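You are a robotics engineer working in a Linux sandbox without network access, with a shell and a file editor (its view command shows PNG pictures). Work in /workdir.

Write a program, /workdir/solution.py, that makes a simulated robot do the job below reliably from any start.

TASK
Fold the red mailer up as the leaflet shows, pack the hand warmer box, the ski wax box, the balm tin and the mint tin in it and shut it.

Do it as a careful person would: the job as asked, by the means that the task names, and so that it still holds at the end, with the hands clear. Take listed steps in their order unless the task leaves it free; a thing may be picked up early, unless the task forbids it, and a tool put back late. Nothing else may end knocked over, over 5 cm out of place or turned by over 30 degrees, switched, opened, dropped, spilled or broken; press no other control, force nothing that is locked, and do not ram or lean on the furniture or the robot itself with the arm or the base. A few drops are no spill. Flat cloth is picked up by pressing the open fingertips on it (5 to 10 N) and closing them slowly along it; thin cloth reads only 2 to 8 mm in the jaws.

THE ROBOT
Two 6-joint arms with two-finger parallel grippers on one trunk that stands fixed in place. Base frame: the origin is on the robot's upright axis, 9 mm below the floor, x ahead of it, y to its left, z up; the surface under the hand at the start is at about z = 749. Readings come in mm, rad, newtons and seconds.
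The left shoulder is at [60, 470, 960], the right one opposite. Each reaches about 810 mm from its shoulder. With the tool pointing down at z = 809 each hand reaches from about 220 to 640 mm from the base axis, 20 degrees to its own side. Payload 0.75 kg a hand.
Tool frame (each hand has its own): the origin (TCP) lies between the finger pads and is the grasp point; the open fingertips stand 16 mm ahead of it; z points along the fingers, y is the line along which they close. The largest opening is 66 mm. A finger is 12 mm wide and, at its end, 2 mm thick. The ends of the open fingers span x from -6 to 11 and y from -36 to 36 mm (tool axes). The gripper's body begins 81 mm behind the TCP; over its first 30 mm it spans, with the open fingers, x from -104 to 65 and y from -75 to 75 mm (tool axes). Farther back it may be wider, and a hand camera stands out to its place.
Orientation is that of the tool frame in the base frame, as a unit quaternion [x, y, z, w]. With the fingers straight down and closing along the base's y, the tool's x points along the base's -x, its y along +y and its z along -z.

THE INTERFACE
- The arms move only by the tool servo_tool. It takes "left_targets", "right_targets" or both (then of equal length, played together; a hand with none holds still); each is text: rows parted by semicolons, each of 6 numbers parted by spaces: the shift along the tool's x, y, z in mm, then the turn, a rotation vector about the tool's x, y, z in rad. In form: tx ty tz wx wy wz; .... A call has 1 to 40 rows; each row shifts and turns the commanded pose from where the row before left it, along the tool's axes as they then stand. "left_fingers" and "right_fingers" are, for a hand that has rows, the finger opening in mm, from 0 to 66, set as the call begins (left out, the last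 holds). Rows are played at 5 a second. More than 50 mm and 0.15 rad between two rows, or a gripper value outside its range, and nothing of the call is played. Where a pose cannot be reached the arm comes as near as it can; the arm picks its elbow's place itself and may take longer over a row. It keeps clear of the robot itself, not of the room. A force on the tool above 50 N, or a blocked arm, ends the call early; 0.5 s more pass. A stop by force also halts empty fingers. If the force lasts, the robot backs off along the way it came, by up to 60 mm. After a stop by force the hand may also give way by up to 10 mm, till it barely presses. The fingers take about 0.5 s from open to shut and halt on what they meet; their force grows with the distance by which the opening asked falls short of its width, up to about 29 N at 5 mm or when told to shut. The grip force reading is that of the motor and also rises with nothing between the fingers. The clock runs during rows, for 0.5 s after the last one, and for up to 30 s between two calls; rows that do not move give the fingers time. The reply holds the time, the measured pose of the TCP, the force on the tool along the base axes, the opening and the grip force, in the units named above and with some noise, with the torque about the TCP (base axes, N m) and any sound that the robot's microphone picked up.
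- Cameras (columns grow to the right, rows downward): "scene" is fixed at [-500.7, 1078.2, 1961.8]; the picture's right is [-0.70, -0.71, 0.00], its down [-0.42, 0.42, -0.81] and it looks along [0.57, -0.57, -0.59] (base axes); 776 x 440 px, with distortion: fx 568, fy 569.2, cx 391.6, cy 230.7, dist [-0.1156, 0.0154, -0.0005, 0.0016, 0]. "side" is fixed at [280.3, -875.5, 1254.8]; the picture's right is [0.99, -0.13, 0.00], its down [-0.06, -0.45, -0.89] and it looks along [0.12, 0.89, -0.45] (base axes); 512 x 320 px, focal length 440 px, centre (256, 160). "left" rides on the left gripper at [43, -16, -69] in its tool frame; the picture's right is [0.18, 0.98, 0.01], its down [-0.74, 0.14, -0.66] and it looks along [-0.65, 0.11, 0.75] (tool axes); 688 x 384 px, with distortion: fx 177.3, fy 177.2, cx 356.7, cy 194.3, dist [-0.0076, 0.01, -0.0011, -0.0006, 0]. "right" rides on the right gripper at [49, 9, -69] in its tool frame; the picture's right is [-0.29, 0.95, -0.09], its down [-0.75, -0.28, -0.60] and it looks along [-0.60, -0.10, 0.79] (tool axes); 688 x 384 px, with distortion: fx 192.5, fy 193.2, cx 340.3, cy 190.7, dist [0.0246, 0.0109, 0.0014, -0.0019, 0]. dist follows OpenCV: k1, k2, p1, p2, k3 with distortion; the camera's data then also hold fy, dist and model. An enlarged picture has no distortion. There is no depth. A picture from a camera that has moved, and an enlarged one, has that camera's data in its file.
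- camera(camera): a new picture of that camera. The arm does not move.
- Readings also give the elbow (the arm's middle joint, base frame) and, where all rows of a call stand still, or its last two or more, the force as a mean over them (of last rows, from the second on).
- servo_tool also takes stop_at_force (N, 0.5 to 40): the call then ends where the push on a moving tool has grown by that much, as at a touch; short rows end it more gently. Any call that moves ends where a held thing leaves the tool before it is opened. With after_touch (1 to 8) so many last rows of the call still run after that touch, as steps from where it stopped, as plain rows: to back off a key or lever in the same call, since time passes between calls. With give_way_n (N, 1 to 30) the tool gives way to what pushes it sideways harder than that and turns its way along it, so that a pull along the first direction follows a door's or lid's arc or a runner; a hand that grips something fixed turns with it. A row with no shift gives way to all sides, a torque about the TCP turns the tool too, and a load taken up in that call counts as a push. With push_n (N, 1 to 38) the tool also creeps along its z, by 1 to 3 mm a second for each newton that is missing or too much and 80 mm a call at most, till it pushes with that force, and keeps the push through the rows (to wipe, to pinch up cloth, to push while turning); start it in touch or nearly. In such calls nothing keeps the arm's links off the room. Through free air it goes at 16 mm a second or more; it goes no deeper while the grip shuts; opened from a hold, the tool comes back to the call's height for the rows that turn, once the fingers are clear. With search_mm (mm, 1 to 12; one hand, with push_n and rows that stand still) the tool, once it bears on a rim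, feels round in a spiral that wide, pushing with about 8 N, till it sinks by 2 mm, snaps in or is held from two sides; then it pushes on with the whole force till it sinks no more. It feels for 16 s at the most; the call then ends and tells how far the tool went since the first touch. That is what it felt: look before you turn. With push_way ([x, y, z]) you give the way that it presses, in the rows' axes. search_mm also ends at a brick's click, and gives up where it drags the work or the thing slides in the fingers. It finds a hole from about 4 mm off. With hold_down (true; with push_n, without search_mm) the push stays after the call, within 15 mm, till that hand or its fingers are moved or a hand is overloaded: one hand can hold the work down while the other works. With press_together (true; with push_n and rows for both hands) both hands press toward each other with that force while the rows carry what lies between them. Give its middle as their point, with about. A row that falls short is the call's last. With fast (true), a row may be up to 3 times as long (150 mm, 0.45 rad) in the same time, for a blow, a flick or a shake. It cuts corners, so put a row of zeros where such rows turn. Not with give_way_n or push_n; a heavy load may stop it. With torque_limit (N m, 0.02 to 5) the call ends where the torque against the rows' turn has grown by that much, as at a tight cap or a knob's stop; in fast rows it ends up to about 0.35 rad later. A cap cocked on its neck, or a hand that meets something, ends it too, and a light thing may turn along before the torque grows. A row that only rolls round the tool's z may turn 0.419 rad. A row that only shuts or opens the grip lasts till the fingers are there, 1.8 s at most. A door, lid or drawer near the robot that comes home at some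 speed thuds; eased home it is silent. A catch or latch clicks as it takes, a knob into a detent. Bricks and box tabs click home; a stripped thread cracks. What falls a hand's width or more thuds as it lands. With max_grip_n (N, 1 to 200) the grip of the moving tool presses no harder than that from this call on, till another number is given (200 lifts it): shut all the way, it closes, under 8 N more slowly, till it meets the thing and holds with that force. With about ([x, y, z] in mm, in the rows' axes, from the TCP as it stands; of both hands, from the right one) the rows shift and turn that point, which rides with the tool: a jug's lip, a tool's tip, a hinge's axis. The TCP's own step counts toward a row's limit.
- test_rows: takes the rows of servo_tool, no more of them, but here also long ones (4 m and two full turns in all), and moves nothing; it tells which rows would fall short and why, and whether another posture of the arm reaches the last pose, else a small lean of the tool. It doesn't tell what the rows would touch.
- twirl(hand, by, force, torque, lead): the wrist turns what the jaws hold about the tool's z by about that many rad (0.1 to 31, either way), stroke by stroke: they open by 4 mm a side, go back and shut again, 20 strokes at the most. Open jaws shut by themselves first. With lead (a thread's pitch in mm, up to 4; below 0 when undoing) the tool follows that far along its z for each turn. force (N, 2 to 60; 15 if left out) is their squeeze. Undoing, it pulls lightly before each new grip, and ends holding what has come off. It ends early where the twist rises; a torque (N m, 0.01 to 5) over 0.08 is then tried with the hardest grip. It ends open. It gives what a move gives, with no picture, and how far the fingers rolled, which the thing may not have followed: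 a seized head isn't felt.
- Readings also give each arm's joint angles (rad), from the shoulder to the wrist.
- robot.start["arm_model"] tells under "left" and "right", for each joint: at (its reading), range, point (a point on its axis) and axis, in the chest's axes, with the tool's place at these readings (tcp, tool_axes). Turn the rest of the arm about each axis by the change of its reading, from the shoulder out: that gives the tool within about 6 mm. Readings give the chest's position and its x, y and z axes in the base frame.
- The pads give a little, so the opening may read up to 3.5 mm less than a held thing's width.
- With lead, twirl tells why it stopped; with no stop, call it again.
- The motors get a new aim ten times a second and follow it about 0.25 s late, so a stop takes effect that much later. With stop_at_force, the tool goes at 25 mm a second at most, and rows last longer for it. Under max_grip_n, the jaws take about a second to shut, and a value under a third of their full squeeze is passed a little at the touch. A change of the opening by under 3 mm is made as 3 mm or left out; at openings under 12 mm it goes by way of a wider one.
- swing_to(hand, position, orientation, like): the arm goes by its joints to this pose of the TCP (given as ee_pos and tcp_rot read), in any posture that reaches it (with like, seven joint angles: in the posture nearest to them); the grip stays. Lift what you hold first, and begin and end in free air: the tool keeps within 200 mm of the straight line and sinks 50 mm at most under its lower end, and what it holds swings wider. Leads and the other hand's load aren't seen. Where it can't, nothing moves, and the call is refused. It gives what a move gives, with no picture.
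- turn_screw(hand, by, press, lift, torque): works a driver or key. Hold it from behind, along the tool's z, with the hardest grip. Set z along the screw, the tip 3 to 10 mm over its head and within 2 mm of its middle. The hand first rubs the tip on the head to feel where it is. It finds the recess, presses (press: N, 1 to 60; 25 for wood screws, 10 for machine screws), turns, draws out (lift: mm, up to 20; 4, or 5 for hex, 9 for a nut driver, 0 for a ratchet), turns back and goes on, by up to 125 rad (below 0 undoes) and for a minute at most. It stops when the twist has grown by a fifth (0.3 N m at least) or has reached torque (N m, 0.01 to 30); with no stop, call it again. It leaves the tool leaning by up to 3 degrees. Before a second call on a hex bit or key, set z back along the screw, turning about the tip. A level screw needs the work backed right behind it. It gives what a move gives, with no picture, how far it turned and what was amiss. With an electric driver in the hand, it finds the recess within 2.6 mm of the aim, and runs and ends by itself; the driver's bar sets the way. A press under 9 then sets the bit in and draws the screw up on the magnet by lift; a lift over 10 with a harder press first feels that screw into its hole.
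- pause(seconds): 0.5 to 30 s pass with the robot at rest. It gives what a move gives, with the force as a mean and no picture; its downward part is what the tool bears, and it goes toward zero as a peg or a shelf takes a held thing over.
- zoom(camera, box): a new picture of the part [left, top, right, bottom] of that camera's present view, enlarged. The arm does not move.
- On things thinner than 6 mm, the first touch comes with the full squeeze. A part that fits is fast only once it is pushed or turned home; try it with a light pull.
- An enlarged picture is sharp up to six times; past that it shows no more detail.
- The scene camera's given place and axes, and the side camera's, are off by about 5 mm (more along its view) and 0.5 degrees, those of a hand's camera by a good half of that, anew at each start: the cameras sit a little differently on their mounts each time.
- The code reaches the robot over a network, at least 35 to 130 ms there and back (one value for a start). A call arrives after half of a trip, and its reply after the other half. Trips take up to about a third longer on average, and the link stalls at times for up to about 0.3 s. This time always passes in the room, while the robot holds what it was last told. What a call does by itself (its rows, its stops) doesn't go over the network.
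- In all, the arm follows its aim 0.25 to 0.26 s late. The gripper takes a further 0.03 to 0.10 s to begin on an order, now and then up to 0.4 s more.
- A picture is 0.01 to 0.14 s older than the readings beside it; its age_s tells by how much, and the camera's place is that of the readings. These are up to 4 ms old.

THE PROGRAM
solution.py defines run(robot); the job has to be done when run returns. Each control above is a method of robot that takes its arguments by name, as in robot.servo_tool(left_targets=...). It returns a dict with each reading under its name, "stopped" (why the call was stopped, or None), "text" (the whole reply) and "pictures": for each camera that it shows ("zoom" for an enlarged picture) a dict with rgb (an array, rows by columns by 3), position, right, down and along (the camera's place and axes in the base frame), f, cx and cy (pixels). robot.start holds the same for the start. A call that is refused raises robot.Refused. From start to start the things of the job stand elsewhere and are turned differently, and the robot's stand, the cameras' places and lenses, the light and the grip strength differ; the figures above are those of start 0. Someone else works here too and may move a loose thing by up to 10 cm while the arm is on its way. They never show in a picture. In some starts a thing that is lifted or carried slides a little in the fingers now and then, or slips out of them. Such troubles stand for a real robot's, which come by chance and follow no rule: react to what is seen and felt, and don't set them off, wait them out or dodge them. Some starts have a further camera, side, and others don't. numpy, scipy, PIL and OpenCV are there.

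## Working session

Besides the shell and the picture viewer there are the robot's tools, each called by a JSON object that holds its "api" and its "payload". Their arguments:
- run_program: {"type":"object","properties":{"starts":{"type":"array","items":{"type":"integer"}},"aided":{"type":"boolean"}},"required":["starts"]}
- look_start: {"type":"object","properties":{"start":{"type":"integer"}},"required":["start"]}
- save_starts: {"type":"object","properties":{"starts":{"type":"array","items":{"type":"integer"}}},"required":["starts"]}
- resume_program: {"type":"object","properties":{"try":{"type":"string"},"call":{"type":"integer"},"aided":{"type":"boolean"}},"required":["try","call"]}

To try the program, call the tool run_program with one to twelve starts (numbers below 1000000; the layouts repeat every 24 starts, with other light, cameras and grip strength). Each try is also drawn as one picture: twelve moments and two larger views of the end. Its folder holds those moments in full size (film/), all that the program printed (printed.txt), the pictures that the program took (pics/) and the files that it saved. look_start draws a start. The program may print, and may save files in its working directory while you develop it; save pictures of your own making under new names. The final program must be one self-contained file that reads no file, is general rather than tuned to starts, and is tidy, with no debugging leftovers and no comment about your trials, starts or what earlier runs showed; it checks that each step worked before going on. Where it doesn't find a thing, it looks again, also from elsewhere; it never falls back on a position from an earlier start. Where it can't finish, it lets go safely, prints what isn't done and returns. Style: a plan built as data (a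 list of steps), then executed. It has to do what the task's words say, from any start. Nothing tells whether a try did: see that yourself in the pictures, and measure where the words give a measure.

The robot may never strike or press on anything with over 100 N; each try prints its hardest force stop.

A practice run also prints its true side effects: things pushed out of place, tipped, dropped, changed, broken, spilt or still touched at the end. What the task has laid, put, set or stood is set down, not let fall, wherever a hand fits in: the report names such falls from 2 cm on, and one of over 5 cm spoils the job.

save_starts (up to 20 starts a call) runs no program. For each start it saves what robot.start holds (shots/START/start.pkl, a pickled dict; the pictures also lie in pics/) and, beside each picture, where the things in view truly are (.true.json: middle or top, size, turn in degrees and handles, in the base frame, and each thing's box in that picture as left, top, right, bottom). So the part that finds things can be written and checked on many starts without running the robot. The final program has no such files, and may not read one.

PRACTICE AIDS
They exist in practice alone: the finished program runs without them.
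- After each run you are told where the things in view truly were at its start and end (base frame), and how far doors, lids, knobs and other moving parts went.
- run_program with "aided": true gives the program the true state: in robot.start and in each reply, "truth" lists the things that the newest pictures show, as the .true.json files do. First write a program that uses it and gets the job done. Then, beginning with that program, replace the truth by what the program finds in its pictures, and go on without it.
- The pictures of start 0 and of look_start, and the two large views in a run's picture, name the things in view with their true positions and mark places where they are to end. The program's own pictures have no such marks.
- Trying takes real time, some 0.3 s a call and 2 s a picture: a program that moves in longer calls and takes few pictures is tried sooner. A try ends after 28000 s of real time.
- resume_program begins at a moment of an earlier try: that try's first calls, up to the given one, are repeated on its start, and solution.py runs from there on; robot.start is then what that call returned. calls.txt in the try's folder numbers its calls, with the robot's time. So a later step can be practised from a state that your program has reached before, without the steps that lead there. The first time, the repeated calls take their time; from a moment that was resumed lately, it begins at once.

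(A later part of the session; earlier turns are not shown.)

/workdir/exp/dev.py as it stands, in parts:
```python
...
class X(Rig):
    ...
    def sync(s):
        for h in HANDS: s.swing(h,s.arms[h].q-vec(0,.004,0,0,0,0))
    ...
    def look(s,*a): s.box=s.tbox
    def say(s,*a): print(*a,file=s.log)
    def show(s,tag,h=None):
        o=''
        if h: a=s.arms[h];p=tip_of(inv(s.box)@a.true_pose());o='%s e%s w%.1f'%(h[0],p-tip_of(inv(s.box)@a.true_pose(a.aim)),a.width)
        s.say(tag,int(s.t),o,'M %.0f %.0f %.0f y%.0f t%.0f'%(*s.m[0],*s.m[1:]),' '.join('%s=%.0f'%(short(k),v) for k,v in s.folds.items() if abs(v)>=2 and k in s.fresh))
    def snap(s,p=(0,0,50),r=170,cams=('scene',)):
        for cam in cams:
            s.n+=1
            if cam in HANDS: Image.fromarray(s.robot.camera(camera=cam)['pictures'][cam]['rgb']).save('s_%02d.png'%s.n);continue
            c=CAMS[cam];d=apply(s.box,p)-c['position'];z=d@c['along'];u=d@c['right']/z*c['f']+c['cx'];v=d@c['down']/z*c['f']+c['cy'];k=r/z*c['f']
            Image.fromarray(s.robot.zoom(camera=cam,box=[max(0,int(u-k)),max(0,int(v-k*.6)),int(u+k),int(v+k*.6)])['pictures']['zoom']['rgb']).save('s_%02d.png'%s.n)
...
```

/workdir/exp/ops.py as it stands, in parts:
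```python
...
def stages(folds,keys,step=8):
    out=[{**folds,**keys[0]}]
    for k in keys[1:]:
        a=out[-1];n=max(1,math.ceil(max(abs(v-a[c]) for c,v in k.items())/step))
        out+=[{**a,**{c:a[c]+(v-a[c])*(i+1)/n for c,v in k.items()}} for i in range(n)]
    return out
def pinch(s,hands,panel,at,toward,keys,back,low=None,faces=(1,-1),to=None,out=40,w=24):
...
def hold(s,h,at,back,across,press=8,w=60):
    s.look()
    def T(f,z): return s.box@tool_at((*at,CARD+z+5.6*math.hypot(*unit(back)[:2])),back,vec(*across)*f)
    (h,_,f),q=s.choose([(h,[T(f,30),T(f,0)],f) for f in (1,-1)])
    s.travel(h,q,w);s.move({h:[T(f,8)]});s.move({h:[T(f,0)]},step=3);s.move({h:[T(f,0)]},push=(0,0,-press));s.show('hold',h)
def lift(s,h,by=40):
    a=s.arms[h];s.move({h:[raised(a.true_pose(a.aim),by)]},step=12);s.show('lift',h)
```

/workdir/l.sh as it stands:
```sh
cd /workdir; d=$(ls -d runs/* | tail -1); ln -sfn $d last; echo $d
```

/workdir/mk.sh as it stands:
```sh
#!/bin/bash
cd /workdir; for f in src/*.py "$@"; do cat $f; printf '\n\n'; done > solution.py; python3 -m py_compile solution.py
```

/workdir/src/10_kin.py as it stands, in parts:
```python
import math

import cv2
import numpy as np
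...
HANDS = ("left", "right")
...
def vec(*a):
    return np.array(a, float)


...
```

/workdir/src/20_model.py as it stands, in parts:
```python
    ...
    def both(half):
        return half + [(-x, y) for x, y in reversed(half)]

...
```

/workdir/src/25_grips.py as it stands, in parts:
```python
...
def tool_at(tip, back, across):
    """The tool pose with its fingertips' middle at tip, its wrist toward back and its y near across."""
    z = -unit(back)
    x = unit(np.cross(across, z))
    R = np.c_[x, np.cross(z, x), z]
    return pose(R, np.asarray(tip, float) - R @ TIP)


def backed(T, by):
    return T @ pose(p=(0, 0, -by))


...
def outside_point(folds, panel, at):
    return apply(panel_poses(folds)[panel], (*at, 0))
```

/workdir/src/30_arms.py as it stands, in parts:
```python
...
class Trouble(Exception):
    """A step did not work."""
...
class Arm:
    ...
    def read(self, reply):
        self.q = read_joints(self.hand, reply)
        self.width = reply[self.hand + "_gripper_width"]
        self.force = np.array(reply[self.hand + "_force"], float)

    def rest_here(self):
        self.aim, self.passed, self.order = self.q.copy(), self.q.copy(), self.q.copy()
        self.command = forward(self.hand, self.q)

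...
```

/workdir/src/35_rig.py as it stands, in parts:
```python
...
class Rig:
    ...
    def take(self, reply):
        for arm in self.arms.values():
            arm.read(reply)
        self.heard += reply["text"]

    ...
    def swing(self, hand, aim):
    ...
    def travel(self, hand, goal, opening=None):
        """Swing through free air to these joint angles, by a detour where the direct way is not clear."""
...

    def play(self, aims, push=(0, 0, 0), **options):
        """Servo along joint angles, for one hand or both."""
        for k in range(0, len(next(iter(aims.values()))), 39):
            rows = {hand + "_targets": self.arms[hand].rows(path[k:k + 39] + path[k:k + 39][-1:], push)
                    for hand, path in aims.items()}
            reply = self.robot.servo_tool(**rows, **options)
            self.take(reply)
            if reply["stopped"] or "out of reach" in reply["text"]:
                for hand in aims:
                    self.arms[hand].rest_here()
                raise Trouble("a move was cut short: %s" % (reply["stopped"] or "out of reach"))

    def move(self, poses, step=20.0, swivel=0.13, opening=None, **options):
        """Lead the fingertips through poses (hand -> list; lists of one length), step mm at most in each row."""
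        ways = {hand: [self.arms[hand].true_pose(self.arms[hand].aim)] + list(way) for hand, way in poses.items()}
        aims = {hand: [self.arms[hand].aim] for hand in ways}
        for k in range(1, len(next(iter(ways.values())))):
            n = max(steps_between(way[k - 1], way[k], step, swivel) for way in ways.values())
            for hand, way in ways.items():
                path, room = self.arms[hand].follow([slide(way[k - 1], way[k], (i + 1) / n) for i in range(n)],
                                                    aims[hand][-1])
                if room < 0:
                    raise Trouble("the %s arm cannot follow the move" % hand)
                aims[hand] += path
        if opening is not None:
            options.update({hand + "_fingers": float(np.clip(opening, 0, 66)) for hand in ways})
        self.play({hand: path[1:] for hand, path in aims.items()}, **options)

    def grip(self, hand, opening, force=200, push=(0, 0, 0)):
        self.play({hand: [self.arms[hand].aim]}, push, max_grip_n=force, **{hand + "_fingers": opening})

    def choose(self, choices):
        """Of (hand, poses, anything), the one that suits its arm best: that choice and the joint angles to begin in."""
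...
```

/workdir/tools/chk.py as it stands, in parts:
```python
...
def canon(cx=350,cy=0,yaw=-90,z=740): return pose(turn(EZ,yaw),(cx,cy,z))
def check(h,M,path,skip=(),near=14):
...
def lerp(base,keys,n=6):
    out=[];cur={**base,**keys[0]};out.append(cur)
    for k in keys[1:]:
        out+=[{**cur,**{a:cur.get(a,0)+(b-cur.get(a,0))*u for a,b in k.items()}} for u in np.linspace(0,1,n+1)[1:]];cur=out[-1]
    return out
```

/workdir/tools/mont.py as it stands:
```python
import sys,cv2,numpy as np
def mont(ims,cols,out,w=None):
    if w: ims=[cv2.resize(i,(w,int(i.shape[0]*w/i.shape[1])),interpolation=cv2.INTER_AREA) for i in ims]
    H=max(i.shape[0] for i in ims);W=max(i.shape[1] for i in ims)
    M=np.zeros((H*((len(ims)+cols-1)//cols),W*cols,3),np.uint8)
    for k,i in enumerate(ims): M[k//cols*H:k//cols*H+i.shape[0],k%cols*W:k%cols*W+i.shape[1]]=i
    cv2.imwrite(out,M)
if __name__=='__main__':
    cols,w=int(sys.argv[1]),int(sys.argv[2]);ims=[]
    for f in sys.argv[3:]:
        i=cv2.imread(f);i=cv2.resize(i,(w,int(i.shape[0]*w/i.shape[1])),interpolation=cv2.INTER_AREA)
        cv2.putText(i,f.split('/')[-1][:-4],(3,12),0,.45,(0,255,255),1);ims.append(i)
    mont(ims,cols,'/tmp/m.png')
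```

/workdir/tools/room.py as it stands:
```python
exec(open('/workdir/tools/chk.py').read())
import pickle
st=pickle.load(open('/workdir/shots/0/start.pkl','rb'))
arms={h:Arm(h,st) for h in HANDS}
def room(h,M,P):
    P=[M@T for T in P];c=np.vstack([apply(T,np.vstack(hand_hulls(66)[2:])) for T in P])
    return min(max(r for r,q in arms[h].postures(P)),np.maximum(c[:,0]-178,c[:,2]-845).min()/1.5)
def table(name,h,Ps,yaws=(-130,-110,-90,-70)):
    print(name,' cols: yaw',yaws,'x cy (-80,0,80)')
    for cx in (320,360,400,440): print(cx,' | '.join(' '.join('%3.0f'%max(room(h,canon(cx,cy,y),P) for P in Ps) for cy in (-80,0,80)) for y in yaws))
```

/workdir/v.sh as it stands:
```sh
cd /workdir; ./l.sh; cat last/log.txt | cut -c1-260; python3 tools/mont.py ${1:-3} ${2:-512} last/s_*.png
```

{"api": "resume_program", "payload": {"try": "026_start14", "call": 152, "aided": true}}

```text
start 14: the program ran to its end; ended at 519 s after 46 calls; force stops 0; side effects: none; picture: runs/027_start14/film.png
truly, at the start (base frame, mm): red mailer middle [357.0, 6.0, 735.0], turned -93.0 degrees; hand warmer box middle [453.0, -316.0, 741.0], turned -24.0 degrees; red mailer inside top [361.0, 6.0, 736.0], turned -93.0 degrees; ski wax box middle [340.0, -300.0, 742.0], turned 87.0 degrees; balm tin middle [326.0, 293.0, 742.0], turned -116.0 degrees; mint tin middle [445.0, 304.0, 742.0], turned -64.0 degrees; red mailer left wall top middle [364.0, 161.0, 735.0], turned to -0.0 degrees (shut 90.0, open 0.0); red mailer left outer wall middle [363.0, 128.0, 735.0], turned to -0.0 degrees (shut 90.0, open 0.0); red mailer left inner wall middle [366.0, 192.0, 735.0], turned to -0.0 degrees (shut 90.0, open 0.0); red mailer left back ear middle [441.0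, 115.0, 735.0], turned to 0.0 degrees (shut 90.0, open 0.0); red mailer left front ear middle [283.0, 122.0, 735.0], turned to -0.0 degrees (shut 90.0, open 0.0); red mailer left lid wing middle [521.0, 102.0, 735.0], turned to 0.0 degrees (shut 90.0, open 0.0); red mailer back wall middle [438.0, 2.0, 735.0], turned to -0.0 degrees (shut 90.0, open 0.0); red mailer front wall middle [277.0, 10.0, 735.0], turned to 0.0 degrees (shut 90.0, open 0.0); red mailer lid middle [516.0, -1.0, 735.0], turned to -0.0 degrees (shut 90.0, open 0.0); red mailer right front ear middle [273.0, -103.0, 735.0], turned to -0.0 degrees (shut 90.0, open 0.0)
truly, at the end (base frame, mm): red mailer middle [355.0, -16.0, 735.0], turned -87.0 degrees; hand warmer box middle [453.0, -316.0, 741.0], turned -24.0 degrees; red mailer inside top [359.0, -16.0, 736.0], turned -87.0 degrees; ski wax box middle [340.0, -300.0, 742.0], turned 87.0 degrees; balm tin middle [326.0, 293.0, 742.0], turned -116.0 degrees; mint tin middle [445.0, 304.0, 742.0], turned -64.0 degrees; red mailer left wall top middle [348.0, 139.0, 735.0], turned to 0.2 degrees (shut 90.0, open 0.0); red mailer left outer wall middle [349.0, 106.0, 735.0], turned to -0.0 degrees (shut 90.0, open 0.0); red mailer right front ear middle [323.0, -115.0, 766.0], turned to 70.4 degrees (shut 90.0, open 0.0); red mailer left inner wall middle [347.0, 169.0, 743.0], turned to 16.2 degrees (shut 90.0, open 0.0); red mailer left front ear middle [292.0, 94.0, 762.0], turned to -1.4 degrees (shut 90.0, open 0.0); red mailer left back ear middle [415.0, 99.0, 759.0], turned to -0.5 degrees (shut 90.0, open 0.0); red mailer right back ear middle [406.0, -112.0, 769.0], turned to 67.5 degrees (shut 90.0, open 0.0); red mailer right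 outer wall middle [360.0, -138.0, 735.0], turned to 0.0 degrees (shut 90.0, open 0.0); red mailer right wall top middle [361.0, -171.0, 735.0], turned to 0.0 degrees (shut 90.0, open 0.0); red mailer left lid wing middle [454.0, 92.0, 829.0], turned to 0.4 degrees (shut 90.0, open 0.0)
truly, parts that move: red mailer left wall top turns from 90 (shut) to 0 (open) degrees: -0 at the start, -0.3 to 2 on the way, 0.2 at the end; red mailer left outer wall turns from 90 (shut) to 0 (open) degrees: -0 at the start, -0.1 to 0.3 on the way, -0 at the end; red mailer left inner wall turns from 90 (shut) to 0 (open) degrees: -0 at the start, -0 to 42.7 on the way, 16.2 at the end; red mailer left back ear turns from 90 (shut) to 0 (open) degrees: 0 at the start, -0.5 to 0.8 on the way, -0.5 at the end; red mailer left front ear turns from 90 (shut) to 0 (open) degrees: -0 at the start, -1.4 to -0 on the way, -1.4 at the end; red mailer left lid wing turns from 90 (shut) to 0 (open) degrees: 0 at the start, 0 to 0.4 on the way, 0.4 at the end; red mailer back wall turns from 90 (shut) to 0 (open) degrees: -0 at the start, -0 to 135.9 on the way, 60.9 at the end; red mailer front wall turns from 90 (shut) to 0 (open) degrees: 0 at the start, 0 to 124.2 on the way, 78.1 at the end
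```

```bash
cd /workdir && ./v.sh;  tail -1 last/calls.txt | cut -c1-80
```

```text
runs/027_start14
TEXT ['4.45 times; it has an f, cx and cy of its own']
back ear+ right 1 [  19.7   30.3  117.9 -102.7  -47.5   88.8]
at 436 r e[ 1.1 -1.2 -1.6] w23.7 M 354 -24 735 y-109 t0 F=78 B=42 i+=11 be+=11
shut 437 r e[ 0.7  0.3 -1. ] w1.8 M 353 -24 735 y-108 t1 F=78 B=56 i+=11 be+=10
fold 442 r e[-1.7 -0.3  1.9] w2.1 M 354 -8 736 y-90 t1 F=77 B=136 i+=11
free 450 r e[ 1.  -1.  -0.7] w23.7 M 351 -11 735 y-88 t0 F=77 B=68 i+=11 be+=8
shut 463 l e[ 1.7 -1.8  0.4] w57.3 M 351 -10 735 y-88 t0 i+=11 be+=8
top 465 l e[-0.2 -0.3 -1.2] w52.9 M 353 -12 735 y-88 t0 i+=11 be+=8 t-=2 i-=43
up 468 l e[-0.9  0.7  0.5] w65.8 M 354 -17 735 y-88 t0 i+=11 be+=8 i-=16
hold 475 l e[0.4 1.7 0.6] w59.8 M 355 -17 735 y-88 t0 i+=11 be+=8 i-=16
back ear+ right 1 [  21.2   38.8   95.3 -122.1  -58.6   89.7]
at 479 r e[ 0.1 -1.1 -1.3] w23.7 M 355 -17 735 y-88 t0 i+=11 be+=8 i-=16
shut 481 r e[-0.4  0.1 -1. ] w1.8 M 354 -17 735 y-88 t0 B=67 i+=11 be+=5 i-=16
fold 488 r e[-2.1 -1.1 -1.1] w1.8 M 355 -17 735 y-88 t0 B=85 be+=129 i-=16
free 495 r e[-1.2  0.2 -1.6] w23.7 M 356 -17 735 y-88 t0 i+=11 be+=68 i-=16
front ear+ right 1 [ 51.   12.7 130.   15.6  14.  124.6]
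at 501 r e[-0.  -0.5 -1.5] w23.7 M 356 -17 735 y-88 t0 i+=11 be+=68 i-=16
shut 503 r e[-0.4 -0.9 -0.9] w1.8 M 356 -17 735 y-88 t0 i+=11 fe+=5 be+=68 i-=16
fold 510 r e[-1.4 -0.5  0.3] w1.8 M 355 -17 735 y-88 t0 F=84 B=61 fe+=135 be+=68 i-=16
free 516 r e[ 0.1 -0.7 -0.6] w23.7 M 355 -17 735 y-88 t0 F=78 fe+=70 be+=68 i-=16
lift 518 l e[-0.9  0.  -0.2] w59.8 M 355 -16 735 y-87 t0 fe+=70 be+=68 i-=16
198 518.5 s zoom
```

View /tmp/m.png

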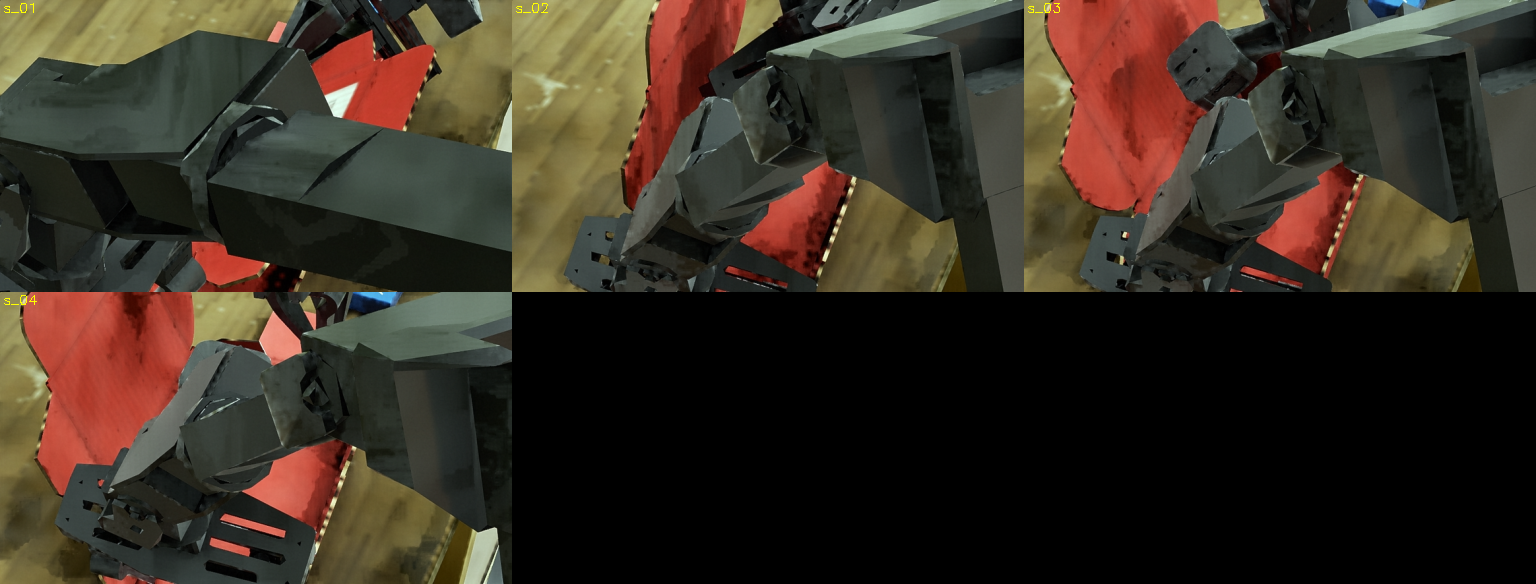

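```bash
cd /workdir
cat >> exp/ops.py <<'E'
def roll(s,h,tag,r=35,cams=('side',)):
    s.look();sg=1 if tag=='+' else -1;O,Tp,I='outer'+tag,'top'+tag,'inner'+tag;d=s.folds[I]-s.folds[Tp]
    def P(f,face):
        B=outside_point(f,I,(sg*(158.1+r),0));lam=math.radians(min(55,(180-f[Tp]-f[I])/2))
        c=vec(sg*math.cos(lam),0,-math.sin(lam));w=min(62,(94.7-sg*B[0])/math.cos(lam)) if f[Tp]+f[I]>70 else 62
        return s.box@tool_at(B+c*w/2,(sg*math.sin(lam),0,math.cos(lam)),c*face),w
    F=stages(s.folds,[{},{O:85,Tp:12,I:25},{O:90,Tp:30,I:35}])
    G=[{**F[-1],Tp:a/2,I:a/2} for a in (85,100,115,127,138,148,157,165,172)]
    def way(face): W=[P(f,face)[0] for f in F+G];return [backed(W[0],30)]+W
    (h,W,face),q=s.choose([(h,way(f),f) for f in (1,-1) if way(f)[-1][:3,0]@s.box[:3,1]>0]);s.say(face,np.degrees(q))
    s.travel(h,q,62);s.move({h:W[1:1+len(F)]},step=10);s.show('up',h);s.snap(cams=cams)
    for k,f in enumerate(G):
        T,w=P(f,face);s.move({h:[T]},opening=w,step=8);s.show('r%d'%(f[I]*2),h)
        if k in (3,8): s.snap(cams=cams)
    T,w=P({**F[-1],Tp:90,I:90},face);s.move({h:[T]*4},opening=0,max_grip_n=15);s.show('click',h);s.snap(cams=cams)
    s.grip(h,30);s.show('open',h);s.move({h:[backed(T,60)]});s.show('free',h);s.snap(cams=cams)
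E
cat > exp/f3.py <<'E'
def run(robot):
    s=X(robot,{'front':78,'back':61,'inner+':10.8});L,R=HANDS;s.sync()
    hold(s,L,(-125,0),(-.4,0,1),(0,1,0))
    I='inner+';O='outer+'
    pinch(s,[R],I,(193,0),0,[{I:35,O:15},{I:22,O:45},{O:88}],{O:55},low=(203,0))
    roll(s,R,'+',cams=('side','right'))
    lift(s,L)
E
./mk.sh exp/dev.py exp/ops.py exp/f3.py
```

```text
(no output)
```

{"api": "resume_program", "payload": {"try": "027_start14", "call": 197, "aided": true}}

```text
start 14: the program crashed; ended at 540 s after 15 calls; force stops 0; side effects: post box left side is still touched; picture: runs/028_start14/film.png
truly, at the start (base frame, mm): red mailer middle [357.0, 6.0, 735.0], turned -93.0 degrees; hand warmer box middle [453.0, -316.0, 741.0], turned -24.0 degrees; red mailer inside top [361.0, 6.0, 736.0], turned -93.0 degrees; ski wax box middle [340.0, -300.0, 742.0], turned 87.0 degrees; balm tin middle [326.0, 293.0, 742.0], turned -116.0 degrees; mint tin middle [445.0, 304.0, 742.0], turned -64.0 degrees; red mailer left wall top middle [364.0, 161.0, 735.0], turned to -0.0 degrees (shut 90.0, open 0.0); red mailer left outer wall middle [363.0, 128.0, 735.0], turned to -0.0 degrees (shut 90.0, open 0.0); red mailer left inner wall middle [366.0, 192.0, 735.0], turned to -0.0 degrees (shut 90.0, open 0.0); red mailer left back ear middle [441.0, 115.0, 735.0], turned to 0.0 degrees (shut 90.0, open 0.0); red mailer left front ear middle [283.0, 122.0, 735.0], turned to -0.0 degrees (shut 90.0, open 0.0); red mailer left lid wing middle [521.0, 102.0, 735.0], turned to 0.0 degrees (shut 90.0, open 0.0); red mailer back wall middle [438.0, 2.0, 735.0], turned to -0.0 degrees (shut 90.0, open 0.0); red mailer front wall middle [277.0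, 10.0, 735.0], turned to 0.0 degrees (shut 90.0, open 0.0); red mailer lid middle [516.0, -1.0, 735.0], turned to -0.0 degrees (shut 90.0, open 0.0); red mailer right front ear middle [273.0, -103.0, 735.0], turned to -0.0 degrees (shut 90.0, open 0.0)
truly, at the end (base frame, mm): red mailer middle [358.0, -15.0, 735.0], turned -87.0 degrees; hand warmer box middle [453.0, -316.0, 741.0], turned -24.0 degrees; red mailer inside top [362.0, -14.0, 736.0], turned -87.0 degrees; ski wax box middle [340.0, -300.0, 742.0], turned 87.0 degrees; balm tin middle [326.0, 293.0, 742.0], turned -116.0 degrees; mint tin middle [445.0, 304.0, 742.0], turned -64.0 degrees; red mailer left outer wall middle [351.0, 108.0, 735.0], turned to -0.0 degrees (shut 90.0, open 0.0); red mailer left wall top middle [349.0, 140.0, 735.0], turned to 0.2 degrees (shut 90.0, open 0.0); red mailer left inner wall middle [347.0, 170.0, 743.0], turned to 16.1 degrees (shut 90.0, open 0.0); red mailer left front ear middle [292.0, 94.0, 761.0], turned to -1.4 degrees (shut 90.0, open 0.0); red mailer left back ear middle [417.0, 101.0, 759.0], turned to -0.5 degrees (shut 90.0, open 0.0); red mailer right inner wall middle [367.0, -178.0, 794.0], turned to 14.9 degrees (shut 90.0, open 0.0); red mailer right wall top middle [366.0, -158.0, 770.0], turned to 1.2 degrees (shut 90.0, open 0.0); red mailer right lid wing middle [468.0, -111.0, 829.0], turned to -0.2 degrees (shut 90.0, open 0.0); red mailer right front ear middle [324.0, -114.0, 767.0], turned to 70.3 degrees (shut 90.0, open 0.0); red mailer right back ear middle [410.0, -110.0, 769.0], turned to 67.5 degrees (shut 90.0, open 0.0)
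truly, parts that move: red mailer left wall top turns from 90 (shut) to 0 (open) degrees: -0 at the start, -0.3 to 2 on the way, 0.2 at the end; red mailer left outer wall turns from 90 (shut) to 0 (open) degrees: -0 at the start, -0.1 to 0.3 on the way, -0 at the end; red mailer left inner wall turns from 90 (shut) to 0 (open) degrees: -0 at the start, -0 to 42.7 on the way, 16.1 at the end; red mailer left back ear turns from 90 (shut) to 0 (open) degrees: 0 at the start, -0.5 to 0 on the way, -0.5 at the end; red mailer left front ear turns from 90 (shut) to 0 (open) degrees: -0 at the start, -1.4 to -0 on the way, -1.4 at the end; red mailer left lid wing turns from 90 (shut) to 0 (open) degrees: 0 at the start, 0 to 0.4 on the way, 0.4 at the end; red mailer back wall turns from 90 (shut) to 0 (open) degrees: -0 at the start, -0 to 135.9 on the way, 68.3 at the end; red mailer front wall turns from 90 (shut) to 0 (open) degrees: 0 at the start, 0 to 84.5 on the way, 78.1 at the end
Traceback (most recent call last):
  File "solution.py", line 620, in run
    roll(s,R,'+',cams=('side','right'))
    ~~~~^^^^^^^^^^^^^^^^^^^^^^^^^^^^^^^
  File "solution.py", line 606, in roll
    (h,W,face),q=s.choose([(h,way(f),f) for f in (1,-1) if way(f)[-1][:3,0]@s.box[:3,1]>0]);s.say(face,np.degrees(q))
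                 ~~~~~~~~^^^^^^^^^^^^^^^^^^^^^^^^^^^^^^^^^^^^^^^^^^^^^^^^^^^^^^^^^^^^^^^^^^
  File "solution.py", line 509, in choose
    raise Trouble("neither posture of the arm can do this")
<run_path>.Trouble: neither posture of the arm can do this
```

```bash
cd /workdir && ./v.sh 4 440;  tail -1 last/calls.txt | cut -c1-80
```

```text
runs/028_start14
hold 524 l e[1.7 0.7 0.2] w59.6 M 355 -16 735 y-87 t0 fe+=70 be+=68 i-=16
inner+ right 1 [ 15.3  26.4 124.5  68.1  43.2 -44.6]
at 529 r e[-0.5 -1.   0.1] w23.7 M 355 -16 735 y-87 t0 i+=11 fe+=70 be+=68 i-=16
shut 531 r e[ 6.   2.3 -0.9] w1.8 M 356 -16 735 y-87 t0 o+=5 t+=12 i+=34 fe+=70 be+=68 i-=16
fold 534 r e[4.8 5.5 7.3] w2.3 M 358 -14 735 y-87 t0 o+=75 t+=12 i+=28 fe+=84 be+=81 i-=16
free 540 r e[-0.7 -0.4 -1.5] w23.7 M 358 -15 735 y-87 t0 i+=15 fe+=70 be+=68 i-=16
212 540.0 s servo_tool
```

```bash
cd /workdir && cat > /tmp/a.py <<'E'
exec(open('/workdir/tools/room.py').read())
np.set_printoptions(precision=0)
O,Tp,I='outer+','top+','inner+';sg=1
def P(f,face,skew,lmax,y=0,r=35):
    B=outside_point(f,I,(sg*(158.1+r),y));lam=math.radians(min(lmax,(180-f[Tp]-f[I])/2))
    c=vec(sg*math.cos(lam),0,-math.sin(lam));w=min(62,(94.7-sg*B[0])/math.cos(lam)) if f[Tp]+f[I]>70 else 62
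    return tool_at(B+c*w/2,(sg*math.sin(lam),-math.tan(math.radians(skew)),math.cos(lam)),c*face),w
F=lerp({'front':80,'back':90,'front ear+':90,'back ear+':90},[{O:42,Tp:0,I:15},{O:85,Tp:12,I:25},{O:90,Tp:30,I:35},{Tp:60,I:60},{Tp:90,I:90}],4)
for face in (1,-1):
  for skew in ((0,15,30) if face==-1 else (30,40)):
    W=[P(f,face,skew,52) for f in F]
    print(W[-1][0][:3,0],check('right',canon(360),[(*w,f) for w,f in zip(W,F)],[O,I,Tp]))
    table('face %d skew %d'%(face,skew),'right',[[w[0] for w in W]],(-120,-105,-90,-70))
E
python3 /tmp/a.py
```

```text
[0. 1. 0.] tab 22 card 2.1 front ear+@13 reach 181 plat 11 q1<35 q3 161..313 q4 14..49 q5 -80..73
face 1 skew 30  cols: yaw (-120, -105, -90, -70) x cy (-80,0,80)
320 -40 -40 -40 | -30 -30 -30 | -69 -79 -20 | -80  -1  -3
360 -30 -30 -30 | -25 -25 -25 | -76 -85 -93 |  -3  -3 -42
400 -25 -25 -25 | -74  -4  -4 | -84 -92 -99 |  -3 -46 -38
440  -5  -5  -5 | -81   1  14 | -94 -100 -105 | -47 -39 -33
[0. 1. 1.] tab 17 card -4.8 front@16 reach 192 plat 3 q1<37 q3 -178..-65 q4 28..57 q5 -60..63
face 1 skew 40  cols: yaw (-120, -105, -90, -70) x cy (-80,0,80)
320 -47 -47 -47 | -41 -41 -41 | -47 -25 -25 | -40 -62 -81
360 -39 -39 -39 | -32 -32 -32 | -51  -3   2 | -44 -68 -88
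400 -28 -28 -28 |  -5  -5  -5 | -57 -71   4 | -51 -77 -97
440  -2  -2  -2 |   4  14  13 | -64 -78  -3 | -61 -88  -1
[ 0. -1. -0.] tab 32 card -10.8 tuck@16 reach 120 plat 118 q1<40 q3 0..95 q4 30..55 q5 -57..51
face -1 skew 0  cols: yaw (-120, -105, -90, -70) x cy (-80,0,80)
320 -24 -24 -24 |   4   4   4 |  26  25  22 |  35  30  17
360  -7  -7  -7 |  16  13  12 |  30  30  17 |  30  26  12
400   6   1  -2 |  20  17  15 |  34  25  12 |  25  20   2
440  10   5   0 |  25  22   8 |  30  20   2 |  20  14 -14
[ 0. -1. -0.] tab 29 card -11.8 tuck@16 reach 153 plat 91 q1<36 q3 -19..134 q4 8..43 q5 -83..70
face -1 skew 15  cols: yaw (-120, -105, -90, -70) x cy (-80,0,80)
320 -32 -32 -32 | -11 -11 -11 |   0  -1  -1 |  16  19  22
360 -15 -15 -15 |  -0   2   3 |   5   4   4 |  21  24  22
400   5   5   5 |  -3  -1   1 |  10   9   9 |  26  29  17
440   4   8  10 |  -0  -3  -3 |  15  15  14 |  27  24  11
[ 0. -1. -0.] tab 24 card 2.2 front ear+@13 reach 179 plat 40 q1<35 q3 160..314 q4 13..49 q5 99..254
face -1 skew 30  cols: yaw (-120, -105, -90, -70) x cy (-80,0,80)
320 -39 -39 -39 | -21 -21 -21 |  15  15  14 |   1  -2  -3
360 -26 -26 -26 |   6   6   6 |  10  10  10 |  -4  -3   0
400  -0  -0  -0 |  16  16  16 |   5   5   5 |  -2   2   5
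440   9   9   7 |  14  16  14 |   0   0   0 |   3   7  11
```

```bash
cd /workdir && python3 - <<'E'
s=open('/tmp/a.py').read()
s=s[:s.index('for face in')]+'''
for y,sk,a,b in ((0,27,85,150),(-10,22,85,150),(-10,22,100,165)):
    W=[P(f,-1,np.interp(f[Tp]+f[I],(a,b),(0,sk)),52,y) for f in F]
    print(check('right',canon(360),[(*w,f) for w,f in zip(W,F)],[O,I,Tp,'front ear+','back ear+']))
    table('','right',[[w[0] for w in W]],(-105,-90,-70))
'''
open('/tmp/a.py','w').write(s)
s=open('exp/ops.py').read()
s=s.replace("(sg*(158.1+r),0)","(sg*(158.1+r),-8)").replace("(sg*math.sin(lam),0,math.cos(lam))","(sg*math.sin(lam),-np.interp(f[Tp]+f[I],(90,155),(0,.42)),math.cos(lam))").replace("s.box[:3,1]>0","s.box[:3,1]<0")
open('exp/ops.py','w').write(s)
E
python3 /tmp/a.py
cat > exp/f3.py <<'E'
def run(robot):
    s=X(robot,{'front':78,'back':61,'outer+':38});L,R=HANDS;s.swing(R,s.arms[R].q)
    roll(s,R,'+',cams=('side','right'))
    s.swing(L,s.arms[L].q-vec(0,.1,0,0,0,0))
E
./mk.sh exp/dev.py exp/ops.py exp/f3.py
```

```text
tab 32 card 6.7 tuck@16 reach 174 plat 71 q1<35 q3 -52..95 q4 9..47 q5 -57..109
  cols: yaw (-105, -90, -70) x cy (-80,0,80)
320   3   2  -2 |  -2  -0   7 |  -5   4  15
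360  -1   1  -0 |  -5   5  11 |  -2   6  18
400  -3   2   4 |  -0   8  16 |   3  10  15
440   1   6  10 |   5  12  17 |   9  15   8
tab 32 card 1.8 tuck@16 reach 171 plat 71 q1<35 q3 -34..97 q4 12..47 q5 -59..91
  cols: yaw (-105, -90, -70) x cy (-80,0,80)
320  -2  -2  -3 |  -4   3   9 |   1   9  20
360  -2   0   0 |   0   8  13 |   6  13  22
400  -0   3   5 |   5  12  18 |  12  18  17
440   4   7  11 |  11  17  17 |  17  19  10
tab 32 card 1.8 tuck@16 reach 171 plat 71 q1<35 q3 -32..97 q4 17..47 q5 -59..87
  cols: yaw (-105, -90, -70) x cy (-80,0,80)
320  -2  -2  -2 |   4  10  16 |   8  18  26
360   3   4   7 |   9  14  21 |  11  21  22
400   7   9  13 |  13  19  21 |  14  24  17
440  11  14  15 |  17  25  17 |  19  19  10
```

{"api": "resume_program", "payload": {"try": "028_start14", "call": 212, "aided": true}}

```text
start 14: the program crashed; ended at 560 s after 16 calls; force stops 0; side effects: post box right side is still touched; post box right inner is still touched; post box left side is still touched; picture: runs/029_start14/film.png
truly, at the start (base frame, mm): red mailer middle [357.0, 6.0, 735.0], turned -93.0 degrees; hand warmer box middle [453.0, -316.0, 741.0], turned -24.0 degrees; red mailer inside top [361.0, 6.0, 736.0], turned -93.0 degrees; ski wax box middle [340.0, -300.0, 742.0], turned 87.0 degrees; balm tin middle [326.0, 293.0, 742.0], turned -116.0 degrees; mint tin middle [445.0, 304.0, 742.0], turned -64.0 degrees; red mailer left wall top middle [364.0, 161.0, 735.0], turned to -0.0 degrees (shut 90.0, open 0.0); red mailer left outer wall middle [363.0, 128.0, 735.0], turned to -0.0 degrees (shut 90.0, open 0.0); red mailer left inner wall middle [366.0, 192.0, 735.0], turned to -0.0 degrees (shut 90.0, open 0.0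); red mailer left back ear middle [441.0, 115.0, 735.0], turned to 0.0 degrees (shut 90.0, open 0.0); red mailer left front ear middle [283.0, 122.0, 735.0], turned to -0.0 degrees (shut 90.0, open 0.0); red mailer left lid wing middle [521.0, 102.0, 735.0], turned to 0.0 degrees (shut 90.0, open 0.0); red mailer back wall middle [438.0, 2.0, 735.0], turned to -0.0 degrees (shut 90.0, open 0.0); red mailer front wall middle [277.0, 10.0, 735.0], turned to 0.0 degrees (shut 90.0, open 0.0); red mailer lid middle [516.0, -1.0, 735.0], turned to -0.0 degrees (shut 90.0, open 0.0); red mailer right front ear middle [273.0, -103.0, 735.0], turned to -0.0 degrees (shut 90.0, open 0.0)
truly, at the end (base frame, mm): red mailer middle [358.0, -15.0, 735.0], turned -87.0 degrees; hand warmer box middle [453.0, -316.0, 741.0], turned -24.0 degrees; red mailer inside top [362.0, -14.0, 736.0], turned -87.0 degrees; ski wax box middle [340.0, -300.0, 742.0], turned 87.0 degrees; balm tin middle [326.0, 293.0, 742.0], turned -116.0 degrees; mint tin middle [445.0, 304.0, 742.0], turned -64.0 degrees; red mailer right inner wall middle [362.0, -92.0, 773.0], turned to 122.7 degrees (shut 90.0, open 0.0); red mailer right outer wall middle [363.0, -108.0, 764.0], turned to 90.1 degrees (shut 90.0, open 0.0); red mailer right wall top middle [363.0, -106.0, 796.0], turned to 31.0 degrees (shut 90.0, open 0.0); red mailer left outer wall middle [351.0, 108.0, 735.0], turned to -0.0 degrees (shut 90.0, open 0.0); red mailer right front ear middle [325.0, -107.0, 768.0], turned to 89.6 degrees (shut 90.0, open 0.0); red mailer left wall top middle [349.0, 140.0, 735.0], turned to 0.2 degrees (shut 90.0, open 0.0); red mailer right back ear middle [408.0, -102.0, 770.0], turned to 89.6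 degrees (shut 90.0, open 0.0); red mailer left inner wall middle [347.0, 170.0, 743.0], turned to 16.1 degrees (shut 90.0, open 0.0); red mailer left front ear middle [291.0, 94.0, 761.0], turned to -1.3 degrees (shut 90.0, open 0.0); red mailer left back ear middle [416.0, 101.0, 759.0], turned to -0.5 degrees (shut 90.0, open 0.0)
truly, parts that move: red mailer left wall top turns from 90 (shut) to 0 (open) degrees: -0 at the start, -0 to 0.2 on the way, 0.2 at the end; red mailer left outer wall turns from 90 (shut) to 0 (open) degrees: -0 at the start, -0 to -0 on the way, -0 at the end; red mailer left inner wall turns from 90 (shut) to 0 (open) degrees: -0 at the start, -0 to 16.2 on the way, 16.1 at the end; red mailer left back ear turns from 90 (shut) to 0 (open) degrees: 0 at the start, -0.5 to 0 on the way, -0.5 at the end; red mailer left front ear turns from 90 (shut) to 0 (open) degrees: -0 at the start, -1.4 to -0 on the way, -1.3 at the end; red mailer left lid wing turns from 90 (shut) to 0 (open) degrees: 0 at the start, 0 to 0.4 on the way, 0.4 at the end; red mailer back wall turns from 90 (shut) to 0 (open) degrees: -0 at the start, -0 to 60.9 on the way, 60.9 at the end; red mailer front wall turns from 90 (shut) to 0 (open) degrees: 0 at the start, 0 to 78.1 on the way, 72.9 at the end
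Traceback (most recent call last):
  File "solution.py", line 617, in run
    roll(s,R,'+',cams=('side','right'))
    ~~~~^^^^^^^^^^^^^^^^^^^^^^^^^^^^^^^
  File "solution.py", line 609, in roll
    T,w=P(f,face);s.move({h:[T]},opening=w,step=8);s.show('r%d'%(f[I]*2),h)
                  ~~~~~~^^^^^^^^^^^^^^^^^^^^^^^^^^
  File "solution.py", line 491, in move
    self.play({hand: path[1:] for hand, path in aims.items()}, **options)
    ~~~~~~~~~^^^^^^^^^^^^^^^^^^^^^^^^^^^^^^^^^^^^^^^^^^^^^^^^^^^^^^^^^^^^
  File "solution.py", line 475, in play
    raise Trouble("a move was cut short: %s" % (reply["stopped"] or "out of reach"))
<run_path>.Trouble: a move was cut short: stopped in row 2 (right hand): the held thing left the tool; the commanded pose is now the measured one
```

```bash
cd /workdir && ./v.sh 4 440;  tail -1 last/calls.txt | cut -c1-80
```

```text
runs/029_start14
-1 [ 12.4  29.6 125.9  81.8  55.3 -58.9]
up 549 r e[1.3 0.6 1.2] w62.1 M 358 -15 735 y-87 t0 o+=86 t+=12 i+=60 fe+=88 be+=87 i-=16
r85 551 r e[0.3 0.2 2.9] w59.3 M 358 -15 735 y-87 t0 o+=90 t+=13 i+=70 fe+=90 be+=90 i-=16
r100 553 r e[0.7 1.1 3.4] w55.2 M 358 -15 735 y-87 t0 o+=90 t+=12 i+=87 fe+=90 be+=90 i-=16
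r115 555 r e[-0.3  1.   4.7] w47.8 M 358 -15 735 y-87 t0 o+=90 t+=11 i+=102 fe+=90 be+=90 i-=16
r127 556 r e[ 0.6 -0.1  3.5] w39.1 M 358 -15 735 y-87 t0 o+=88 t+=10 i+=118 fe+=89 be+=88 i-=16
r138 557 r e[0.  1.4 2.3] w34.3 M 358 -15 735 y-87 t0 o+=90 t+=10 i+=128 fe+=90 be+=90 i-=16
r148 558 r e[-0.4  1.2  3.6] w28.3 M 358 -15 735 y-87 t0 o+=90 t+=19 i+=127 fe+=90 be+=90 i-=16
TEXT ['stopped in row 2 (right hand): the held thing left the tool; the commanded pose is now the measured one']
228 560.0 s servo_tool
```

View /tmp/m.png

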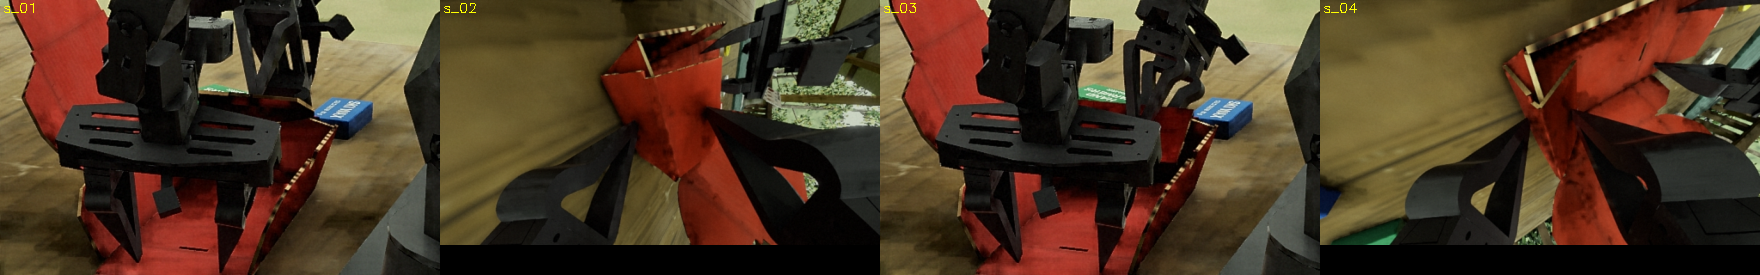

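```bash
cd /workdir
python3 - <<'E'
s=open('src/35_rig.py').read()
i=s.index('    def play(');j=s.index('    def move(')
s=s[:i]+'''    def play(self, aims, push=(0, 0, 0), loose=False, **options):
        """Servo along joint angles, for one hand or both. loose: it is no fault if the card leaves the fingers."""
        k, n = 0, len(next(iter(aims.values())))
        while k < n:
            rows = {hand + "_targets": self.arms[hand].rows(path[k:k + 39] + path[k:k + 39][-1:], push)
                    for hand, path in aims.items()}
            reply = self.robot.servo_tool(**rows, **options)
            self.take(reply)
            stop = reply["stopped"] or ("out of reach" if "out of reach" in reply["text"] else "")
            if not stop:
                k += 39
                continue
            for hand in aims:
                self.arms[hand].rest_here()
            row = re.search(r"row (\\d+)", stop)
            if not (loose and "left the tool" in stop):
                raise Trouble("a move was cut short: " + stop)
            k = min(k + (max(0, int(row.group(1)) - 2) if row else 38), n - 1)

'''+s[j:]
open('src/35_rig.py','w').write(s)
s=open('src/10_kin.py').read().replace("import math\n","import math\nimport re\n");open('src/10_kin.py','w').write(s)
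s=open('exp/ops.py').read()
s=s.replace("opening=w,step=8)","opening=w,step=8,loose=True)").replace("max_grip_n=15)","max_grip_n=15,loose=True)")
open('exp/ops.py','w').write(s)
E
sed -i "s/cams=('side','right')/cams=('right',)/" exp/f3.py
./mk.sh exp/dev.py exp/ops.py exp/f3.py
```

```text
(no output)
```

{"api": "resume_program", "payload": {"try": "028_start14", "call": 212, "aided": true}}

```text
start 14: the program ran to its end; ended at 570 s after 24 calls; force stops 0; side effects: none; picture: runs/030_start14/film.png
truly, at the start (base frame, mm): red mailer middle [357.0, 6.0, 735.0], turned -93.0 degrees; hand warmer box middle [453.0, -316.0, 741.0], turned -24.0 degrees; red mailer inside top [361.0, 6.0, 736.0], turned -93.0 degrees; ski wax box middle [340.0, -300.0, 742.0], turned 87.0 degrees; balm tin middle [326.0, 293.0, 742.0], turned -116.0 degrees; mint tin middle [445.0, 304.0, 742.0], turned -64.0 degrees; red mailer left wall top middle [364.0, 161.0, 735.0], turned to -0.0 degrees (shut 90.0, open 0.0); red mailer left outer wall middle [363.0, 128.0, 735.0], turned to -0.0 degrees (shut 90.0, open 0.0); red mailer left inner wall middle [366.0, 192.0, 735.0], turned to -0.0 degrees (shut 90.0, open 0.0); red mailer left back ear middle [441.0, 115.0, 735.0], turned to 0.0 degrees (shut 90.0, open 0.0); red mailer left front ear middle [283.0, 122.0, 735.0], turned to -0.0 degrees (shut 90.0, open 0.0); red mailer left lid wing middle [521.0, 102.0, 735.0], turned to 0.0 degrees (shut 90.0, open 0.0); red mailer back wall middle [438.0, 2.0, 735.0], turned to -0.0 degrees (shut 90.0, open 0.0); red mailer front wall middle [277.0, 10.0, 735.0], turned to 0.0 degrees (shut 90.0, open 0.0); red mailer lid middle [516.0, -1.0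, 735.0], turned to -0.0 degrees (shut 90.0, open 0.0); red mailer right front ear middle [273.0, -103.0, 735.0], turned to -0.0 degrees (shut 90.0, open 0.0)
truly, at the end (base frame, mm): red mailer middle [356.0, -16.0, 735.0], turned -87.0 degrees; hand warmer box middle [453.0, -316.0, 741.0], turned -24.0 degrees; red mailer inside top [360.0, -16.0, 736.0], turned -87.0 degrees; ski wax box middle [340.0, -300.0, 742.0], turned 87.0 degrees; balm tin middle [326.0, 293.0, 742.0], turned -116.0 degrees; mint tin middle [445.0, 304.0, 742.0], turned -64.0 degrees; red mailer right inner wall middle [361.0, -126.0, 803.0], turned to 71.4 degrees (shut 90.0, open 0.0); red mailer left back ear middle [416.0, 99.0, 759.0], turned to -0.5 degrees (shut 90.0, open 0.0); red mailer left outer wall middle [350.0, 106.0, 735.0], turned to -0.0 degrees (shut 90.0, open 0.0); red mailer right front ear middle [322.0, -114.0, 767.0], turned to 73.7 degrees (shut 90.0, open 0.0); red mailer right wall top middle [362.0, -147.0, 783.0], turned to 19.9 degrees (shut 90.0, open 0.0); red mailer left wall top middle [349.0, 139.0, 735.0], turned to 0.2 degrees (shut 90.0, open 0.0); red mailer left front ear middle [291.0, 93.0, 761.0], turned to -1.3 degrees (shut 90.0, open 0.0); red mailer right outer wall middle [361.0, -128.0, 757.0], turned to 50.5 degrees (shut 90.0, open 0.0); red mailer left inner wall middle [347.0, 169.0, 743.0], turned to 16.1 degrees (shut 90.0, open 0.0); red mailer left lid wing middle [455.0, 92.0, 830.0], turned to 0.4 degrees (shut 90.0, open 0.0)
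truly, parts that move: red mailer left wall top turns from 90 (shut) to 0 (open) degrees: -0 at the start, -0 to 0.2 on the way, 0.2 at the end; red mailer left outer wall turns from 90 (shut) to 0 (open) degrees: -0 at the start, -0 to 1.3 on the way, -0 at the end; red mailer left inner wall turns from 90 (shut) to 0 (open) degrees: -0 at the start, -0 to 16.1 on the way, 16.1 at the end; red mailer left back ear turns from 90 (shut) to 0 (open) degrees: 0 at the start, -0.5 to 0 on the way, -0.5 at the end; red mailer left front ear turns from 90 (shut) to 0 (open) degrees: -0 at the start, -1.4 to -0 on the way, -1.3 at the end; red mailer left lid wing turns from 90 (shut) to 0 (open) degrees: 0 at the start, 0 to 0.4 on the way, 0.4 at the end; red mailer back wall turns from 90 (shut) to 0 (open) degrees: -0 at the start, -0 to 60.9 on the way, 60.9 at the end; red mailer front wall turns from 90 (shut) to 0 (open) degrees: 0 at the start, 0 to 72.9 on the way, 72.9 at the end
```

```bash
cd /workdir && ./v.sh 3 560 | tail -9;  tail -1 last/calls.txt | cut -c1-80
```

```text
r138 556 r e[0.7 1.4 2.7] w34.5 M 358 -14 735 y-86 t0 o+=90 t+=10 i+=128 fe+=90 be+=90 i-=16
r148 557 r e[-1.3  0.3  3.7] w29.2 M 358 -14 735 y-86 t0 o+=90 t+=17 i+=127 fe+=90 be+=90 i-=16
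TEXT ['stopped in row 2 (right hand): the held thing left the tool; the commanded pose is now the measured one']
r157 560 r e[-2.   0.2  3.1] w24.6 M 359 -15 735 y-86 t0 o+=90 t+=29 i+=123 fe+=90 be+=90 i-=16
r165 562 r e[-3.2  2.1  7.3] w21.4 M 359 -14 736 y-86 t1 o+=90 t+=35 i+=122 fe+=90 be+=90 i-=16
r172 563 r e[-4.4  1.1  7.9] w18.4 M 359 -14 737 y-86 t1 o+=90 t+=39 i+=122 fe+=90 be+=90 i-=16
click 565 r e[-6.8  1.3  9.3] w18.4 M 359 -15 737 y-86 t1 o+=90 t+=41 i+=121 fe+=90 be+=90 i-=16
open 567 r e[-7.4  0.6  9.3] w30.6 M 359 -15 735 y-86 t0 o+=90 t+=31 i+=118 fe+=89 be+=89 i-=16
free 569 r e[-4.2  3.   9.6] w30.6 M 356 -16 735 y-87 t0 o+=51 t+=20 i+=72 fe+=74 be+=68 i-=16
236 570.2 s swing_to
```

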